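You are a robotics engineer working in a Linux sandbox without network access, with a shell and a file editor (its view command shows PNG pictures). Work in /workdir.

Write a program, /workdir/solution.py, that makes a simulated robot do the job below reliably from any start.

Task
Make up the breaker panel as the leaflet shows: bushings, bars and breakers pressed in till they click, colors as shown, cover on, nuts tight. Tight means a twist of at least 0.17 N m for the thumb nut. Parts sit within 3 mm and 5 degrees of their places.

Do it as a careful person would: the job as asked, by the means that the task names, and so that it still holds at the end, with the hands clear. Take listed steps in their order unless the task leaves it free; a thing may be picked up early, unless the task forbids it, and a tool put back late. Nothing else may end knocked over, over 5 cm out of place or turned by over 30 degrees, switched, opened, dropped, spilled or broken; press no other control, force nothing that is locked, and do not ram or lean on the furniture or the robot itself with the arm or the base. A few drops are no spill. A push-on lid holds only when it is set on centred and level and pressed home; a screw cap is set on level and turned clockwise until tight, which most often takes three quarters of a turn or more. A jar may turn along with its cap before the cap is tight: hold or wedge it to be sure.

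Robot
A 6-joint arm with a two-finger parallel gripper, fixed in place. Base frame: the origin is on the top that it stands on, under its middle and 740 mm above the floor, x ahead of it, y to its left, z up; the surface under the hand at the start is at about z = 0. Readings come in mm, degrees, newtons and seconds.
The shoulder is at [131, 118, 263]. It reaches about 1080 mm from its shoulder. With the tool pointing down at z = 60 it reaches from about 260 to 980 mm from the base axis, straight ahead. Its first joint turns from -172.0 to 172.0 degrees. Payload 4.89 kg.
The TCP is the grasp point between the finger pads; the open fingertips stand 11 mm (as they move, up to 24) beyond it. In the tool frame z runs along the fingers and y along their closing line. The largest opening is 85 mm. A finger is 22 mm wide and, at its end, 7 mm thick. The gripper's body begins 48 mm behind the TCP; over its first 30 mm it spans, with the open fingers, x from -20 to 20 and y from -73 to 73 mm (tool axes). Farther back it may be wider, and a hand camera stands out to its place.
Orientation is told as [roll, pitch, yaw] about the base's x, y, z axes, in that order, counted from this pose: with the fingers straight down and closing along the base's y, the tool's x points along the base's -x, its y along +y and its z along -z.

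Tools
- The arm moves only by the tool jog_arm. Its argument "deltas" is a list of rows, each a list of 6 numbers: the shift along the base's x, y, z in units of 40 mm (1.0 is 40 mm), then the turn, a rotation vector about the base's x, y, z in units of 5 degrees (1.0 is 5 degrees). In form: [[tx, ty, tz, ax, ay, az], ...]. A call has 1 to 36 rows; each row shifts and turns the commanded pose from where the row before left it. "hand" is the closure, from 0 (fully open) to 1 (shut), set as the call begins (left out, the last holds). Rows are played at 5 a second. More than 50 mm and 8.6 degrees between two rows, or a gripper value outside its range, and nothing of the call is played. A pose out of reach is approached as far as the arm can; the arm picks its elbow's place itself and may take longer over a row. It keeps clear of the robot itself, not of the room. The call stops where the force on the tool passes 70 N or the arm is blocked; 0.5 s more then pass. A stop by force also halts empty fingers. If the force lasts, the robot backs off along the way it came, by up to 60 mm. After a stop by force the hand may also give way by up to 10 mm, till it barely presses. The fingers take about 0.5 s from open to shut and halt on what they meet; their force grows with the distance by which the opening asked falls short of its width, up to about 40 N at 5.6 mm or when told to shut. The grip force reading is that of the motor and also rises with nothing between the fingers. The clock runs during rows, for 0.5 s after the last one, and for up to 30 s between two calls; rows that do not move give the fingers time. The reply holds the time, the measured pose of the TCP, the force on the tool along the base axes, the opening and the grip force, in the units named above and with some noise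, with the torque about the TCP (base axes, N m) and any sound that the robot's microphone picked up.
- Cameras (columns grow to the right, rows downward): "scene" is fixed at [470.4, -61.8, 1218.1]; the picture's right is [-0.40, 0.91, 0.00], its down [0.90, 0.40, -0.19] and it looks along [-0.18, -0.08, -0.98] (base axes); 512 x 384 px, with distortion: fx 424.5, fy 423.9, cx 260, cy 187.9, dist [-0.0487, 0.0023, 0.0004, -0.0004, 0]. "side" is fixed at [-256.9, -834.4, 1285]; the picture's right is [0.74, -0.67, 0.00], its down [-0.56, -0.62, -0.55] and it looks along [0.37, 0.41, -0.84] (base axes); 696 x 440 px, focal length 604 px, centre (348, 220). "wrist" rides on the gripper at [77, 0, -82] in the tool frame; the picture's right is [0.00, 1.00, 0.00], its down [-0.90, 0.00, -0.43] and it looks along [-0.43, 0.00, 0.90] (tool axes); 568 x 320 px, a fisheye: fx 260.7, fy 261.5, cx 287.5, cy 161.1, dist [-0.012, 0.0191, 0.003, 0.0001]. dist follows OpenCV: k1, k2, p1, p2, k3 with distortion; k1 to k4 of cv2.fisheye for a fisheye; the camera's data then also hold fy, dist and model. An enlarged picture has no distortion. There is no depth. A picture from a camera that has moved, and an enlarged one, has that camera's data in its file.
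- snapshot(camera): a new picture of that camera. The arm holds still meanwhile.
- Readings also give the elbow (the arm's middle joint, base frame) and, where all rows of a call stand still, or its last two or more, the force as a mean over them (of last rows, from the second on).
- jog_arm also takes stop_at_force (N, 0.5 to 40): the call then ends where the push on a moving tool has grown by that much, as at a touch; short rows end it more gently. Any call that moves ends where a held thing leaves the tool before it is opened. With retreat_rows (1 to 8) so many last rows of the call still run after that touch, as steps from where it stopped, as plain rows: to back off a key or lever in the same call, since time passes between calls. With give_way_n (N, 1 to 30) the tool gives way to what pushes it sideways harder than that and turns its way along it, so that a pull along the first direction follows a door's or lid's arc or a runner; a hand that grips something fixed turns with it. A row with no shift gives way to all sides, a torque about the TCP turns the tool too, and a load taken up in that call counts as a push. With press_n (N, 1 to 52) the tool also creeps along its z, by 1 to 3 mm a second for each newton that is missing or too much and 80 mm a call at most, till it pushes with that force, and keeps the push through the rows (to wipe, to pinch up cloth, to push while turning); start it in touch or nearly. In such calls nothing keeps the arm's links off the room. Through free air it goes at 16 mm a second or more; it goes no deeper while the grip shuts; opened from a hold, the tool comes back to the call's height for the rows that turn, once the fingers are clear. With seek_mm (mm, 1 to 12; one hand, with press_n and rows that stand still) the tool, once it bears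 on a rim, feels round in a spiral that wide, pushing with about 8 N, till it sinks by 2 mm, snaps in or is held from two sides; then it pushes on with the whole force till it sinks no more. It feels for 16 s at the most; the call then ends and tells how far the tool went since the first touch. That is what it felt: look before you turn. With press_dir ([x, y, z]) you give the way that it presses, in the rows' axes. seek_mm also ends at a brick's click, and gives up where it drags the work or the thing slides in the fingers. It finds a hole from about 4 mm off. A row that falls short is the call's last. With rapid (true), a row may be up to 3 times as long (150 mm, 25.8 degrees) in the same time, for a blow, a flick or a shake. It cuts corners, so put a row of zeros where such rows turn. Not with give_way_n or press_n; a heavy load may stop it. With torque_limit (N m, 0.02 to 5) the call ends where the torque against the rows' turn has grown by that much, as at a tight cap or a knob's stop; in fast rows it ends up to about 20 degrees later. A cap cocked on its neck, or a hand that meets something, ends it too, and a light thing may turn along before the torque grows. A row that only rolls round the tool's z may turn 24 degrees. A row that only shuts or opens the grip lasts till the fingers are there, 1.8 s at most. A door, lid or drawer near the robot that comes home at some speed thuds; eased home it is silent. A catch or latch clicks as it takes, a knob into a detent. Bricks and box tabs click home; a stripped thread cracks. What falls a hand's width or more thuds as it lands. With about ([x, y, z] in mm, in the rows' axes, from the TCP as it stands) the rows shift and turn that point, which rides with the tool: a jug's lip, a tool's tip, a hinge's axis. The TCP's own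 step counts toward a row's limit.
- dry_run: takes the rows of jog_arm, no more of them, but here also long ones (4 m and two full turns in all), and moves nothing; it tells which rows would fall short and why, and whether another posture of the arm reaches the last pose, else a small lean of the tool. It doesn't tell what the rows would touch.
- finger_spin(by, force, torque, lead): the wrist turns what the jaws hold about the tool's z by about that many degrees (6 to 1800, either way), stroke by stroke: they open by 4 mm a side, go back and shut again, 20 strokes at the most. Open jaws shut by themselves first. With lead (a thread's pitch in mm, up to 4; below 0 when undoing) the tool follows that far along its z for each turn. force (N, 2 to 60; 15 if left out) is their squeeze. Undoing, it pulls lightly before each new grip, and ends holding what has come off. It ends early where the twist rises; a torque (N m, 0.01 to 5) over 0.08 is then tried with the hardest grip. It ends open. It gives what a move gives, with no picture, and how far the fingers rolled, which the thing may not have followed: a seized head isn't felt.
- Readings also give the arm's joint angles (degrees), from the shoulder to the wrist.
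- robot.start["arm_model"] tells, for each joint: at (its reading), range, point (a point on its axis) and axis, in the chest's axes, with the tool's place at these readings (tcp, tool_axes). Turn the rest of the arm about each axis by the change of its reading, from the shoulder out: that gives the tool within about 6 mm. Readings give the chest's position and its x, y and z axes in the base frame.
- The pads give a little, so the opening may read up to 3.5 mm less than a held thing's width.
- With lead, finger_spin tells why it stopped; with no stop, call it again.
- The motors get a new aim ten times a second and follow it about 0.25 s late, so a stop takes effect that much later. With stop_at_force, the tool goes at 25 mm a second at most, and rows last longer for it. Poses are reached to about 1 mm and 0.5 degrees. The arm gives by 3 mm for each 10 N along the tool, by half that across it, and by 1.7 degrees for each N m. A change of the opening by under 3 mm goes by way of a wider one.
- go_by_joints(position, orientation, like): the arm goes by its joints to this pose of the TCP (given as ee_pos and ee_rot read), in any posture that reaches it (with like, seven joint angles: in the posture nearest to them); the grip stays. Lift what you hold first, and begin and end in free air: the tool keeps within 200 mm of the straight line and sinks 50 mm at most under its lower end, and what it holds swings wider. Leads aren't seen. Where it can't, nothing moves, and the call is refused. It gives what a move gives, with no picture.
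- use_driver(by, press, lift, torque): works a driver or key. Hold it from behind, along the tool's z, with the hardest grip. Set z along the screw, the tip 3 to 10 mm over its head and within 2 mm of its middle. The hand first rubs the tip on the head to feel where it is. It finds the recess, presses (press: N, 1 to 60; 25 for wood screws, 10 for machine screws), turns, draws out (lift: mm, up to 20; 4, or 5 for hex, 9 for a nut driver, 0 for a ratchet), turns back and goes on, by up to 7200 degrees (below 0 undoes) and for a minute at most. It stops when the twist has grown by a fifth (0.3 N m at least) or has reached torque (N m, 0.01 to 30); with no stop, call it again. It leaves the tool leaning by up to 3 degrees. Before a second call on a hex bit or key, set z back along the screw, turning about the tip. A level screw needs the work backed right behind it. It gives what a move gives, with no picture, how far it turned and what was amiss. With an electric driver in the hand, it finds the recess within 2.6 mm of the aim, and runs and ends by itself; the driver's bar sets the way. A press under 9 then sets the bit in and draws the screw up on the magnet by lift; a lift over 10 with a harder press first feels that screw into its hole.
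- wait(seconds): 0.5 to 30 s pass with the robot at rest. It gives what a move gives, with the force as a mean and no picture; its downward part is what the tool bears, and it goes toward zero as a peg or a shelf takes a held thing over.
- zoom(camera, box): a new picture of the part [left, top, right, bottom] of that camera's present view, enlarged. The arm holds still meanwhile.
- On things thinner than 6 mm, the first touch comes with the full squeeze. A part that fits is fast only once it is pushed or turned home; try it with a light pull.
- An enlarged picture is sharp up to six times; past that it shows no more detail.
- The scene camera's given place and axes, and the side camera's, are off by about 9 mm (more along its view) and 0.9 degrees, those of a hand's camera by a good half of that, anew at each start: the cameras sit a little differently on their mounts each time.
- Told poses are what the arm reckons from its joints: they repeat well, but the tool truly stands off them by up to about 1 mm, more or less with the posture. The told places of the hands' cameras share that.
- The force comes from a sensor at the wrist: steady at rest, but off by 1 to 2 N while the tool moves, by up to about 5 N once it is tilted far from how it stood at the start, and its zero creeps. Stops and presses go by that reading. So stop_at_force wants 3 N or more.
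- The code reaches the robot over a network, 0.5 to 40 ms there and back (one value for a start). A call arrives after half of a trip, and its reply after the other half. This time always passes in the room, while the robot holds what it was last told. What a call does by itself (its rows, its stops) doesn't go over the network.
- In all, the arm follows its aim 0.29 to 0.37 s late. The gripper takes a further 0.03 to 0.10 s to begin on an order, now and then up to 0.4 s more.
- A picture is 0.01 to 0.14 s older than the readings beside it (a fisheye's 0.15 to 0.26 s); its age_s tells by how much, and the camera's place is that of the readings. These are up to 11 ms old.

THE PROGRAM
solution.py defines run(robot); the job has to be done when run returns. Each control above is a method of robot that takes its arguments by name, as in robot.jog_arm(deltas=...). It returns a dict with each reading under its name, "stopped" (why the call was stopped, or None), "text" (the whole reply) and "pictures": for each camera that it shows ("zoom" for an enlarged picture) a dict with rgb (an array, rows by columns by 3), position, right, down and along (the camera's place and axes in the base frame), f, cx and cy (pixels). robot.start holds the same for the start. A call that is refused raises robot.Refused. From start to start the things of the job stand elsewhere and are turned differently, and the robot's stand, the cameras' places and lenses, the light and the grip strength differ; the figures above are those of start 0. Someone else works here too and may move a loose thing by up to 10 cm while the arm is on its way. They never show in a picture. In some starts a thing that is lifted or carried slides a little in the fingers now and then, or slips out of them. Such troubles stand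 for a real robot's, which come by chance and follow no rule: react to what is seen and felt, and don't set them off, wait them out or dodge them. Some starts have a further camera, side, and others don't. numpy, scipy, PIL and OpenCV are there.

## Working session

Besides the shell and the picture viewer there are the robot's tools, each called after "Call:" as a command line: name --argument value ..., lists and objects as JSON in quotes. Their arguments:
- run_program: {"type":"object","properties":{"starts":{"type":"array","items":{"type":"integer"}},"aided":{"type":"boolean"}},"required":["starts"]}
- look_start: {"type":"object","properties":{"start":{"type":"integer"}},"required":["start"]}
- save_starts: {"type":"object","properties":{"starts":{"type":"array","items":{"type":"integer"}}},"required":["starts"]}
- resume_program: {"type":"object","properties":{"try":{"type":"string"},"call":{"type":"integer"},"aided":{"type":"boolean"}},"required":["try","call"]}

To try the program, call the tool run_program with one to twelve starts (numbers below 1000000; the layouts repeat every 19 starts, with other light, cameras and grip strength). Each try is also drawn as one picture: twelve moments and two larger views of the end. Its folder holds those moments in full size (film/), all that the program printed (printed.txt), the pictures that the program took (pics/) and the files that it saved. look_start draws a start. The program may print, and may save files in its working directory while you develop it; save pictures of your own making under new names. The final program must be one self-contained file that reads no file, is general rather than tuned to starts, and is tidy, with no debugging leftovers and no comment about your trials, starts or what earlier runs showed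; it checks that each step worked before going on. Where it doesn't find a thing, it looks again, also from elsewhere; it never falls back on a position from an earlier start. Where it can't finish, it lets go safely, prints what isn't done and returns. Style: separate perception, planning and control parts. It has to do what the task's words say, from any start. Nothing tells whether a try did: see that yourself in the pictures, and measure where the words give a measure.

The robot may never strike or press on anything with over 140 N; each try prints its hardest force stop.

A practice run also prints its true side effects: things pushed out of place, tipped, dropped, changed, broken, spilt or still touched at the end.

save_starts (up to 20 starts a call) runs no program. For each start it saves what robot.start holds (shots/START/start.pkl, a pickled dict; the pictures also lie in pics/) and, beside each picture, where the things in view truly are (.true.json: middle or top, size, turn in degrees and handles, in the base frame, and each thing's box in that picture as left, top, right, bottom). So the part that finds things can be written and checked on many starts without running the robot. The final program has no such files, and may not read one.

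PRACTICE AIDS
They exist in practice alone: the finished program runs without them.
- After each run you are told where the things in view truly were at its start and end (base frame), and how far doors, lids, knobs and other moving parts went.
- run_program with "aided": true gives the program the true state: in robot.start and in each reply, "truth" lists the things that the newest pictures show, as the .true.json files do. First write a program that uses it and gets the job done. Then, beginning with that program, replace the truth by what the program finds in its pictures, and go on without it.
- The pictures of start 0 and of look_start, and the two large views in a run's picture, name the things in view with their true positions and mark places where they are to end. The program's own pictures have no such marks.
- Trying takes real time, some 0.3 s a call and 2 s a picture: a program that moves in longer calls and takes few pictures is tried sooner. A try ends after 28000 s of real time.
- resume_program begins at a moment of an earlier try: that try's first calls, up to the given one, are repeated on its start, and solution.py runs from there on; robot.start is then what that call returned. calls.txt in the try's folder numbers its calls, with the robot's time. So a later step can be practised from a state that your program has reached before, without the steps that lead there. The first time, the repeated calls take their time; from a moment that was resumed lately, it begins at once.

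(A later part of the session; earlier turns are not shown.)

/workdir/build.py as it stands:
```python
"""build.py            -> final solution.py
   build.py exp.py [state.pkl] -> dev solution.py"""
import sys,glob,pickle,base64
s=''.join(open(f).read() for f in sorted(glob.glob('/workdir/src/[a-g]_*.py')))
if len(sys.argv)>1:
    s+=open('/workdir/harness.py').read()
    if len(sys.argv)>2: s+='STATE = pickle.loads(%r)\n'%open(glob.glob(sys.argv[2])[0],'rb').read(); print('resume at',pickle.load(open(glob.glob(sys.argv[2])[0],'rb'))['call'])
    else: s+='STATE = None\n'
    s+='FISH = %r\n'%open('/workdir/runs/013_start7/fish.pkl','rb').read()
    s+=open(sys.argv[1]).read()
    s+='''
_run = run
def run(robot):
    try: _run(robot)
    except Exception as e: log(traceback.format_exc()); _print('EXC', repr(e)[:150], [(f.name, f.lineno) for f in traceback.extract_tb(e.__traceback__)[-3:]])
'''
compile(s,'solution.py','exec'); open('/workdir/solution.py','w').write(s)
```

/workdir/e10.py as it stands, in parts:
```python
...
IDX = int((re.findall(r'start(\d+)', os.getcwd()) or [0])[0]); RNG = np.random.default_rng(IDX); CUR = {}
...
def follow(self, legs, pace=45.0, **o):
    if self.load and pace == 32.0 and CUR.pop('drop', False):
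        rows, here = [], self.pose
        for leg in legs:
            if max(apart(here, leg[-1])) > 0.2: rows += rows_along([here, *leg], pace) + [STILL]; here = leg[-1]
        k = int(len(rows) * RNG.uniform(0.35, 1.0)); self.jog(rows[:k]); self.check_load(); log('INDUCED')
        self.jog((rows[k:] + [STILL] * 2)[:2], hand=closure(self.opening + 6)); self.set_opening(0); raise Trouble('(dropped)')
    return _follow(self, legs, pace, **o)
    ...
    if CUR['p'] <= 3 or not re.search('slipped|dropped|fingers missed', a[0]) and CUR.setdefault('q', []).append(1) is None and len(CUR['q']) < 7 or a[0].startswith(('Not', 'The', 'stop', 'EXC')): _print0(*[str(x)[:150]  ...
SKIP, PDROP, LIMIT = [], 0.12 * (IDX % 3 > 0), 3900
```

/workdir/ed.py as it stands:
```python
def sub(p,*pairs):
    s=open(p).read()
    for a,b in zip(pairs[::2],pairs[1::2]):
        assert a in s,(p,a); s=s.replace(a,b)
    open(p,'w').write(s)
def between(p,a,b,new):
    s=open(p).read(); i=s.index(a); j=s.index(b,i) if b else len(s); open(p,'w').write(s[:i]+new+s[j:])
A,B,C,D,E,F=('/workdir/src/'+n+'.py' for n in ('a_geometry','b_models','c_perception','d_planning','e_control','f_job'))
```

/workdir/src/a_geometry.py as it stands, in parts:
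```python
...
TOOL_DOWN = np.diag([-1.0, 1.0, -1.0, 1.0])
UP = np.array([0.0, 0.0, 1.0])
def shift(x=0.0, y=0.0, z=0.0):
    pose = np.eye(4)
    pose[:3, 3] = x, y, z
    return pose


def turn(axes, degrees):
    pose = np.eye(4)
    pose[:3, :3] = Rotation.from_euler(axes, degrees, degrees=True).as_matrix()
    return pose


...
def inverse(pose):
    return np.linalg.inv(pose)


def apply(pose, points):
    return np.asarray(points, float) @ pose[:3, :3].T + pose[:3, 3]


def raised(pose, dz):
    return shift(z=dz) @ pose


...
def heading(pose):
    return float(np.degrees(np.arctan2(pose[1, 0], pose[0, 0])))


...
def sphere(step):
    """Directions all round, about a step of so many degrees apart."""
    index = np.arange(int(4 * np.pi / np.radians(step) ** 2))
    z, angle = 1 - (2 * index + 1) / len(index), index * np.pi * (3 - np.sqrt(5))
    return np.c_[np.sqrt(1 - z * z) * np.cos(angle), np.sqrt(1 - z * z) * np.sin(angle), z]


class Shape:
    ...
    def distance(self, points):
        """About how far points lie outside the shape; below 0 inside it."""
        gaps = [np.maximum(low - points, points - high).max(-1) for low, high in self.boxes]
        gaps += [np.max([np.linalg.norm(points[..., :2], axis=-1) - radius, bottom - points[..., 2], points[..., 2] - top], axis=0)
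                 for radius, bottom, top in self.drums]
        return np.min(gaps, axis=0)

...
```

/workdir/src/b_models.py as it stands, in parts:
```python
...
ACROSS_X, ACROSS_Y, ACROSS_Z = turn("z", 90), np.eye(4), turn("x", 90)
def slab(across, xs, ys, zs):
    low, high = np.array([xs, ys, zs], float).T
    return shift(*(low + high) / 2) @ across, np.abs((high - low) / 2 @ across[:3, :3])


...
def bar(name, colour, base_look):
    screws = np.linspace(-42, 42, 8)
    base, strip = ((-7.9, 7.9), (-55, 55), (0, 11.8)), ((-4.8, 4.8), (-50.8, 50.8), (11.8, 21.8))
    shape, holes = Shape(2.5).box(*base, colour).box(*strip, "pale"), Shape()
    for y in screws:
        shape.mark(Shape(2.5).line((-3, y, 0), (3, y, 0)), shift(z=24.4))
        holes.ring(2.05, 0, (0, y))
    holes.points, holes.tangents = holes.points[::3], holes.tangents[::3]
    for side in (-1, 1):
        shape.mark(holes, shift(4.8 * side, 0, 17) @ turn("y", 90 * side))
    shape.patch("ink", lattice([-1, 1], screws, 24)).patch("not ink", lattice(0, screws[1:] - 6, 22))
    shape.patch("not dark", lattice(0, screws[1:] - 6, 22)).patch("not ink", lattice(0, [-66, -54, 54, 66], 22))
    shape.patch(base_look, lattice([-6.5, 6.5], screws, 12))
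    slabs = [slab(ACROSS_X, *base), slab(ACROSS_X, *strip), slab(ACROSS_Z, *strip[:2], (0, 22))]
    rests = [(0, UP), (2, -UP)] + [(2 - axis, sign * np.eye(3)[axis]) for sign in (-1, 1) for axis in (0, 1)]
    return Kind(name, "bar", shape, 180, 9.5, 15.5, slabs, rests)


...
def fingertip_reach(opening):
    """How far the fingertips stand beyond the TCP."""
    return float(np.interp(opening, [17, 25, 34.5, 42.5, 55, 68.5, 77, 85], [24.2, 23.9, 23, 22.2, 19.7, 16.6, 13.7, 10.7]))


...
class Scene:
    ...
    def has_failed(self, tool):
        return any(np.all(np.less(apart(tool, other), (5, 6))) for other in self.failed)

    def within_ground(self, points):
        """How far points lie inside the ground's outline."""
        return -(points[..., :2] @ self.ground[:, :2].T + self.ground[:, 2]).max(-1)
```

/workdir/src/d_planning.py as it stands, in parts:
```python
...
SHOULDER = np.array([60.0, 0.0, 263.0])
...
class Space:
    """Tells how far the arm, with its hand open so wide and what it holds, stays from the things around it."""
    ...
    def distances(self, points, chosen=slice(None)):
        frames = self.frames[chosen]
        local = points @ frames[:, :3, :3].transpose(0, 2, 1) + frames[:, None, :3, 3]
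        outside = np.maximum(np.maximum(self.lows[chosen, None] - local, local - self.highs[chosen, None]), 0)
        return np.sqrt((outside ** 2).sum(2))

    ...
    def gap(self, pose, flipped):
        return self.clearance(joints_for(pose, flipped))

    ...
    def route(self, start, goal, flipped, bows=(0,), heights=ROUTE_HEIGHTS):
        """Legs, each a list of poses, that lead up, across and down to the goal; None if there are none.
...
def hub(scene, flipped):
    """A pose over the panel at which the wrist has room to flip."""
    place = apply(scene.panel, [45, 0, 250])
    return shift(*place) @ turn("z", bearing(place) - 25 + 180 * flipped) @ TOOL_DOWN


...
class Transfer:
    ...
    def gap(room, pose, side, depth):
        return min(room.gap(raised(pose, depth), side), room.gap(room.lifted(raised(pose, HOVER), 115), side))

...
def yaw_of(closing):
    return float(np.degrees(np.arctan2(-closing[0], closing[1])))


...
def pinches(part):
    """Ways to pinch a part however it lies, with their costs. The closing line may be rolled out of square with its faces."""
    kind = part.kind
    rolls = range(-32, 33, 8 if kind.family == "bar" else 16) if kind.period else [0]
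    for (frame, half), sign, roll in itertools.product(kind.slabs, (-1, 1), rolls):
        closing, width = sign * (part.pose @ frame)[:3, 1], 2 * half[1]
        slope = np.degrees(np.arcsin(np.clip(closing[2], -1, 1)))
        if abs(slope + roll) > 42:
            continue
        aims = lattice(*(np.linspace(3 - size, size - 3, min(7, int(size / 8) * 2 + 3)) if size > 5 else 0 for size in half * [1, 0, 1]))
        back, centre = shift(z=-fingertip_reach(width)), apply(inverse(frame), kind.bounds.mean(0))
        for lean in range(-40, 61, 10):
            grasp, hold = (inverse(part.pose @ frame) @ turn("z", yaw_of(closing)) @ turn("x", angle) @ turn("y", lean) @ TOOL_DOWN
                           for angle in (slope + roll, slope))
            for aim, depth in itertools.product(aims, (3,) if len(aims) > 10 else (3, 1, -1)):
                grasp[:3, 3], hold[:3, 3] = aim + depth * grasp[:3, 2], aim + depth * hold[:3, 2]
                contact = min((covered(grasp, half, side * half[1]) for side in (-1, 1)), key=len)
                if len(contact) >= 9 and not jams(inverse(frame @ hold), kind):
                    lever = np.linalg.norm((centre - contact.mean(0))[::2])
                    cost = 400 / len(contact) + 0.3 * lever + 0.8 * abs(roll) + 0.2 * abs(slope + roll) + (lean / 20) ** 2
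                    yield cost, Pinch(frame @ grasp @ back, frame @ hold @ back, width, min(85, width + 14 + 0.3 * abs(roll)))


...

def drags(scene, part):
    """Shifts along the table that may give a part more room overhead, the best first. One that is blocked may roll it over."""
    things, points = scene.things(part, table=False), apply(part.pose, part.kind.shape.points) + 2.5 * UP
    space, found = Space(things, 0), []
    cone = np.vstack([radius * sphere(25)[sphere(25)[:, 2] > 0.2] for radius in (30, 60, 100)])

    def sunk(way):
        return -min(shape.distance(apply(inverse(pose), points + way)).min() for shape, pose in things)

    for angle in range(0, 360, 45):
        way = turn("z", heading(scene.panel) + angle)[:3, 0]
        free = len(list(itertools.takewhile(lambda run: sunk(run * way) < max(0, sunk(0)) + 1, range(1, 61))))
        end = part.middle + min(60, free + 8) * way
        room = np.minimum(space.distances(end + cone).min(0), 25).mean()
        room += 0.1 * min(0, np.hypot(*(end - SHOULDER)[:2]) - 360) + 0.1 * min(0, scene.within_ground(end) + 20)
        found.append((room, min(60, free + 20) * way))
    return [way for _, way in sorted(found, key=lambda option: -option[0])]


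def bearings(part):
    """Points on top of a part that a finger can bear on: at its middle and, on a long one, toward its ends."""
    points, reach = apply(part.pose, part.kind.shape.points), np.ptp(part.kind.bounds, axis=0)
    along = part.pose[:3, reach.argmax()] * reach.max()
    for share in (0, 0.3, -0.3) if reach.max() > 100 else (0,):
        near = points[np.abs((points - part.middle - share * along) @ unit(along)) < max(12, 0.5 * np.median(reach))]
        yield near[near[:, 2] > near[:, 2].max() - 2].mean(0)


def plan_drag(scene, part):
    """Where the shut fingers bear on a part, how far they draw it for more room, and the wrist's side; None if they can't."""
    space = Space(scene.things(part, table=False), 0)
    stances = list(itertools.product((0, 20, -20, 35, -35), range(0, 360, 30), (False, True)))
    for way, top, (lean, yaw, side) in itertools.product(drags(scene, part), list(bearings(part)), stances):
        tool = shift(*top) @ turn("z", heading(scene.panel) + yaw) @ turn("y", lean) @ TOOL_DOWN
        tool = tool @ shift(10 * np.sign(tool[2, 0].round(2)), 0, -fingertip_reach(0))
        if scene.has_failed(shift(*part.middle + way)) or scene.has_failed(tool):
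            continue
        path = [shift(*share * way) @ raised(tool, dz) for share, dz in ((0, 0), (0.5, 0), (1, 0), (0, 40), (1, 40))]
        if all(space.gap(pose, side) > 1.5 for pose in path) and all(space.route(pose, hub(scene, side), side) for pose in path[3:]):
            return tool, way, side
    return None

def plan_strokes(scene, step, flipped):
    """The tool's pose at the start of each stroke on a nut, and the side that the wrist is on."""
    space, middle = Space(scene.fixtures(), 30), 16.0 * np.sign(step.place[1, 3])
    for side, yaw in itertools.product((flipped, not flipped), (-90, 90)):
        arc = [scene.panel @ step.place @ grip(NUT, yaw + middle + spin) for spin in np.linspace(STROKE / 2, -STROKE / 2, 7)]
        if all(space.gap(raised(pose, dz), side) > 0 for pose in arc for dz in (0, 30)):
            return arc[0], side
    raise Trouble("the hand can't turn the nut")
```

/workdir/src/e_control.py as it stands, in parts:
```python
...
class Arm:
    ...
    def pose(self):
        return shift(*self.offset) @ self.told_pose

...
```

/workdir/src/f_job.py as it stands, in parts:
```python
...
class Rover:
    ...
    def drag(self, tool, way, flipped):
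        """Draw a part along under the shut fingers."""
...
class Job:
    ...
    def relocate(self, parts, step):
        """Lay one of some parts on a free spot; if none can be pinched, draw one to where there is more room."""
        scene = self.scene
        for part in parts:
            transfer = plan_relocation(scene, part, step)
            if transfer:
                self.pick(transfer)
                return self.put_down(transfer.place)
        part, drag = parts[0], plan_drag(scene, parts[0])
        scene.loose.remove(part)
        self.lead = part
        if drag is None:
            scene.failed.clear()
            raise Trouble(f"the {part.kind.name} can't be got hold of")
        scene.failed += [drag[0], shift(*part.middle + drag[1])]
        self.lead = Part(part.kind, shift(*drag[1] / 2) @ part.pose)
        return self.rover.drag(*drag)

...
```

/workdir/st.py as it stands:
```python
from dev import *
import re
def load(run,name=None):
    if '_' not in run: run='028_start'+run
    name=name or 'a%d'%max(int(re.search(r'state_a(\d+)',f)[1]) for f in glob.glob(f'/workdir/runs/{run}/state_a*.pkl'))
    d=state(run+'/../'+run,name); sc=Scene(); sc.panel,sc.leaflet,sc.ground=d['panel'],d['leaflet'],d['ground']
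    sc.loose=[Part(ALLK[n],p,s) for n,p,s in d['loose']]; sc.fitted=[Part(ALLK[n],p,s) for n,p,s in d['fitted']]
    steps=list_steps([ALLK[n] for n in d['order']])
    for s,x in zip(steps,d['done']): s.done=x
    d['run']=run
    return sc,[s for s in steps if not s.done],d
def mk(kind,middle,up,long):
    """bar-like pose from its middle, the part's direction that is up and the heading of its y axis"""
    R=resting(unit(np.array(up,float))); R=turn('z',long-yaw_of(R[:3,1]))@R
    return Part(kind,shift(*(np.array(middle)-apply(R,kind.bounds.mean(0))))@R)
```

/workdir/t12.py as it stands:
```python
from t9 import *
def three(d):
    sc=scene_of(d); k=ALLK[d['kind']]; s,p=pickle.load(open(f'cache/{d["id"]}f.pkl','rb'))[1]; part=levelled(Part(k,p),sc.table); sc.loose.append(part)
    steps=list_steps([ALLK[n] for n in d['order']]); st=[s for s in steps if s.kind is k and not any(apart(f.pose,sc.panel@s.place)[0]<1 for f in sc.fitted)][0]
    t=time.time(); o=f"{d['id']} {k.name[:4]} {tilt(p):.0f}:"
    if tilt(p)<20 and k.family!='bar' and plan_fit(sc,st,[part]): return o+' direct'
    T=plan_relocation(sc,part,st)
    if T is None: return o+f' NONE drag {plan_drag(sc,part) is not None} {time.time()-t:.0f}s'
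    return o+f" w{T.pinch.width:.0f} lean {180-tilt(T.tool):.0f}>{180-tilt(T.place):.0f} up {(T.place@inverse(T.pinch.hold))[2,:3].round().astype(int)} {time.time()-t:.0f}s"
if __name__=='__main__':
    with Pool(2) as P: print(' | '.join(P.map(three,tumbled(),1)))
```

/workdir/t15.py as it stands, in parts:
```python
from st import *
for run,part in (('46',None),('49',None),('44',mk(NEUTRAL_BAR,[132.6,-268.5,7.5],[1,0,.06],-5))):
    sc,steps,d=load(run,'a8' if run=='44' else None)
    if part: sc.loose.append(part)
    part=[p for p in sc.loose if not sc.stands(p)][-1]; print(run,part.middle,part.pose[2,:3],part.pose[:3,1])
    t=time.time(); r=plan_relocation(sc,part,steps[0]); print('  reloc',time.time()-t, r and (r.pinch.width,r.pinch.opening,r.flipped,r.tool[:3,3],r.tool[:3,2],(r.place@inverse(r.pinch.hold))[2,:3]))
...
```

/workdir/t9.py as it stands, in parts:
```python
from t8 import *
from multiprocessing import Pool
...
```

```bash
cd /workdir && export OMP_NUM_THREADS=1 OPENBLAS_NUM_THREADS=1; python - <<'EOF'
from ed import *
sub(B,'slab(ACROSS_Z, *strip[:2], (0, 22))]','slab(ACROSS_Z, base[0], strip[1], (0, 23))]')
sub(D,'''    kind = part.kind
    rolls = range(-32, 33, 8 if kind.family == "bar" else 16) if kind.period else [0]
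''','''    kind = part.kind
    rolls = range(-32, 33, 8 if kind.family == "bar" else 16) if kind.period else [0]
    depths = {"bar": np.arange(-4.5, 5, 1.5), "breaker": [3]}.get(kind.family, [3, -1])
''','''if size > 5 else 0 for size in half * [1, 0, 1]))''','''if size > 8 else 0 for size in half * [1, 0, 1]))''',
'itertools.product(aims, (3,) if len(aims) > 10 else (3, 1, -1))','itertools.product(aims, depths)')
EOF
grep -n "slabs = " src/b_models.py; time python t27.py
```

```text
95:    slabs = round_slabs(radius + 1, (2, 22)) + [slab(ACROSS_Z, (-radius, radius), (-radius, radius), (0, 22))]
103:    slabs = round_slabs(11.2, (3.5, 14.6)) + [slab(ACROSS_Z, (-6, 6), (-6, 6), (0, 15))]
120:    slabs = [slab(ACROSS_X, *base), slab(ACROSS_X, *strip), slab(ACROSS_Z, base[0], strip[1], (0, 23))]
139:    slabs = [slab(ACROSS_X, *body), slab(ACROSS_Y, *body[:2], (0, 63)), slab(ACROSS_X, *label),
ang 0 y -215 n 2070  210:1.0@-0 214:0.4@-16 218:1.2@32 222:4.4@32 226:6.6@16 230:6.9@16 234:9.0@8 238:9.7@8 242:10.3@8
ang 90 y -215 n 1668  210:1.0@-0 214:1.0@-8 218:0.0@0 222:0.0@0 226:0.8@16 230:0.4@8 234:1.9@8 238:2.8@8 242:3.7@8
ang 107 y -215 n 1692  210:1.0@1 214:1.0@1 218:0.8@-15 222:0.0@0 226:1.2@17 230:1.0@9 234:1.9@9 238:2.8@9 242:3.3@9
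ang -90 y -215 n 1668  210:1.0@0 214:1.0@0 218:0.9@-16 222:0.0@0 226:0.4@16 230:1.0@8 234:0.9@8 238:2.8@8 242:3.7@8
ang -107 y -215 n 1692  210:1.7@-17 214:1.0@-17 218:1.0@-1 222:0.0@0 226:0.0@0 230:0.0@0 234:0.2@15 238:0.8@15 242:1.0@7
ang 180 y -215 n 1998  210:1.0@-0 214:0.4@-16 218:0.0@-0 222:2.1@32 226:3.8@16 230:4.9@8 234:6.6@8 238:8.8@8 242:10.0@8
ang 0 y -135 n 2070  210:0.0@-0 214:0.0@0 218:1.2@32 222:4.4@32 226:6.6@16 230:6.9@16 234:9.0@8 238:9.7@8 242:10.3@8
ang 90 y -135 n 1668  210:0.0@0 214:0.0@0 218:0.0@0 222:0.0@0 226:0.8@16 230:0.4@8 234:1.9@8 238:2.8@8 242:3.7@8
ang 107 y -135 n 1692  210:0.0@0 214:0.0@0 218:0.0@0 222:0.0@0 226:1.2@17 230:1.0@9 234:1.9@9 238:2.8@9 242:3.3@9
ang -90 y -135 n 1668  210:0.7@8 214:0.0@0 218:0.0@0 222:0.0@0 226:0.4@16 230:1.0@8 234:0.9@8 238:2.8@8 242:3.7@8
ang -107 y -135 n 1692  210:0.1@15 214:0.0@0 218:0.0@0 222:0.0@0 226:0.0@0 230:0.0@0 234:0.2@15 238:0.8@15 242:1.0@7
ang 180 y -135 n 1998  210:0.0@0 214:0.1@-0 218:0.0@0 222:2.1@32 226:3.8@16 230:4.9@8 234:6.6@8 238:8.8@8 242:10.0@8
real	3m46.254s
user	5m34.173s
sys	1m37.589s
```

```bash
cd /workdir && export OMP_NUM_THREADS=1 OPENBLAS_NUM_THREADS=1; python - <<'EOF'
from ed import *
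sub(D,'{"bar": np.arange(-4.5, 5, 1.5), "breaker": [3]}.get(kind.family, [3, -1])','{"bar": (3, 1.5, 0), "breaker": (3,)}.get(kind.family, (3, -1))','if size > 8 else 0','if size > 5 else 0')
between(D,'def drags','def plan_strokes','''def drags(scene, part):
    """Shifts along the table that give a part no less room overhead, the best first. One that is blocked may roll it over."""
    things, points = scene.things(part, table=False), apply(part.pose, part.kind.shape.points) + 2.5 * UP
    space, found = Space(things, 0), []
    cone = np.vstack([radius * sphere(25)[sphere(25)[:, 2] > 0.2] for radius in (30, 60, 100)])

    def sunk(way):
        return max(0, -min(shape.distance(apply(inverse(pose), points + way)).min() for shape, pose in things))

    def room(point):
        cramps = [np.hypot(*(point - SHOULDER)[:2]) - 360, scene.within_ground(point) + 20]
        return np.minimum(space.distances(point + cone).min(0), 25).mean() + 0.02 * np.minimum(cramps, 0).sum()

    for angle in range(0, 360, 45):
        way = turn("z", heading(scene.panel) + angle)[:3, 0]
        free = len(list(itertools.takewhile(lambda run: sunk(run * way) < sunk(0) + 1, range(1, 61))))
        found.append((room(part.middle + min(60, free + 8) * way) - room(part.middle), min(60, free + 18) * way))
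    return [way for gain, way in sorted(found, key=lambda option: -option[0]) if gain > -0.2]


def bearings(part):
    """Points on top of a part that a finger can bear on: at its middle and, on a long one, toward its ends."""
    points, extent = apply(part.pose, part.kind.shape.points), np.ptp(part.kind.bounds, axis=0)
    along = part.pose[:3, extent.argmax()]
    for share in (0, 0.3, -0.3) if extent.max() > 100 else (0,):
        near = points[np.abs((points - part.middle) @ along - share * extent.max()) < max(12, np.median(extent) / 2)]
        yield near[near[:, 2] > near[:, 2].max() - 2].mean(0)


def course(way):
    """The direction of a shift along the table, as a pose."""
    return turn("z", yaw_of(way))


def plan_drag(scene, part):
    """Where the shut fingers bear on a part, how far they draw it for more room, and the wrist's side; None if they can't."""
    space = Space(scene.things(part, table=False), 0)
    slants = [(0, 0), (10, 0), (-10, 0), (0, 15), (0, -15), (22, 0), (-22, 0), (0, 30), (0, -30), (35, 0), (-35, 0)]
    ways = [way for way in drags(scene, part) if not scene.has_failed(course(way))]
    for way, top, slant, yaw, side in itertools.product(ways, list(bearings(part)), slants, range(0, 360, 45), (False, True)):
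        tool = shift(*top) @ turn("yxz", (*slant, heading(scene.panel) + yaw)) @ TOOL_DOWN
        tool = tool @ shift(*np.clip(60 * tool[2, :2], [-10, -6], [10, 6]), -fingertip_reach(0))
        path = [shift(*share * way) @ raised(tool, dz) for share, dz in ((0, 0), (0.5, 0), (1, 0), (0, 40), (1, 40))]
        if all(space.gap(pose, side) > 1.5 for pose in path) and all(space.route(pose, hub(scene, side), side) for pose in path[3:]):
            return tool, way, side
    return None


''')
sub(F,"scene.failed += [drag[0], shift(*part.middle + drag[1])]","scene.failed.append(course(drag[1]))")
EOF
python t15.py & (time python t12.py | tail -5); wait
```

```text
14.0 cabl 2: w26 lean 10>11 up [0 0 1] 3s | 14.2 main 18: w49 lean 0>18 up [0 0 1] 4s | 14.3 yell 79: w75 lean 20>59 up [0 0 1] 3s | 14.5 cabl 177: w26 lean 30>57 up [1 0 0] 1s | 24.0 cabl 70: w22 lean 20>5 up [1 0 0] 9s | 24.2 main 139: w49 lean 30>19 up [-1  0  0] 3s | 25.1 main 10: direct | 25.2 yell 99: w75 lean 60>39 up [0 0 1] 3s | 26.0 neut 0: w10 lean 8>0 up [0 0 1] 6s | 26.1 main 99: w75 lean 50>49 up [0 0 1] 3s | 26.2 yell 92: w75 lean 43>52 up [0 0 1] 3s | 27.0 neut 145: w16 lean 51>46 up [0 1 0] 3s | 27.1 main 11: direct | 27.2 yell 90: w75 lean 50>40 up [0 0 1] 2s | 28.0 grou 4: w10 lean 18>4 up [0 0 1] 10s | 28.1 red  80: w49 lean 30>60 up [0 0 1] 4s | 28.2 blue 91: w75 lean 40>51 up [0 0 1] 2s | 29.0 main 26: w75 lean 46>33 up [0 0 1] 36s | 29.1 yell 86: w75 lean 32>56 up [0 0 1] 2s | 30.0 red  72: w49 lean 19>62 up [0 0 1] 6s | 30.1 blue 93: w75 lean 43>53 up [0 0 1] 3s | 30.2 yell 29: w24 lean 16>16 up [0 0 1] 2s | 31.0 yell 78: w75 lean 20>58 up [0 0 1] 3s | 31.1 whit 51: w75 lean 14>40 up [0 0 1] 3s | 31.2 gree 87: w45 lean 40>47 up [0 0 1] 6s | 32.0 whit 90: w75 lean 52>41 up [0 0 1] 3s | 32.1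 gree 77: w24 lean 39>45 up [0 0 1] 3s | 32.3 blue 90: w75 lean 30>60 up [0 0 1] 3s | 32.4 yell 90: w75 lean 40>50 up [0 0 1] 2s | 33.0 gree 57: w75 lean 17>46 up [0 0 1] 3s | 34.0 cove 6: direct
46 [ 242.75 -224.68   32.59] [ 0.33 -0.   -0.94] [-0.01 -1.   -0.  ]
  reloc 82.92060494422913 None
  drags [[-0.0, -60.0], [13.0, -13.0], [18.0, -0.0], [13.0, 13.0]]
  drag 1.3321385383605957 (array([ 246.59, -224.74,   69.7 ]), array([ 0.,  0., -1.]), array([ -0., -60.,   0.]), False)
49 [ 216.24 -207.27   36.64] [-0.99  0.1  -0.02] [-0.07  0.99  0.1 ]
  reloc 24.64201259613037 None
  drags [[34.0, -34.0], [39.0, 0.0], [34.0, 34.0], [0.0, -59.0], [-42.0, -42.0]]
  drag 3.131068468093872 (array([ 219.45, -239.97,   66.88]), array([ 0.17,  0.  , -0.98]), array([ 33.96, -33.92,   0.  ]), True)
44 [ 132.6 -268.5    7.5] [1.   0.   0.06] [0.09 1.   0.  ]
  reloc 6.357417345046997 (np.float64(23.00000000000002), np.float64(32.020000000000024), False, array([ 126.7 , -318.41,   27.79]), array([ 0.12,  0.76, -0.64]), array([ 0., -1.,  0.]))
  drags [[-42.0, -43.0], [0.0, -60.0], [-60.0, -0.0]]
  drag 4.249995470046997 (array([ 134.04, -264.99,   40.66]), array([-0.12,  0.12, -0.98]), array([-42.33, -42.52,   0.  ]), True)
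real	1m8.552s
user	1m23.789s
sys	0m6.865s
```

```bash
cd /workdir && export OMP_NUM_THREADS=1 OPENBLAS_NUM_THREADS=1; python - <<'EOF'
from ed import *
sub(D,'''        found.append((room(part.middle + min(60, free + 8) * way) - room(part.middle), min(60, free + 18) * way))
''','''        way = way * (60 if free == 60 else 0.7 * free if free > 7 else 20)
        found.append((room(part.middle + way * (1 if free > 7 else 0.3)) - room(part.middle), way))
''')
s=open('e10.py').read()
s=s.replace("RNG.uniform(0.35, 1.0)","RNG.uniform(*SPAN)").replace("SKIP, PDROP, LIMIT = [], 0.12 * (IDX % 3 > 0), 3900","SKIP, PDROP, LIMIT, SPAN = [(5, 7)], 1.0, 2700, (0.55, 1.0)")
open('e10.py','w').write(s)
EOF
python build.py e10.py
```

```text
(no output)
```

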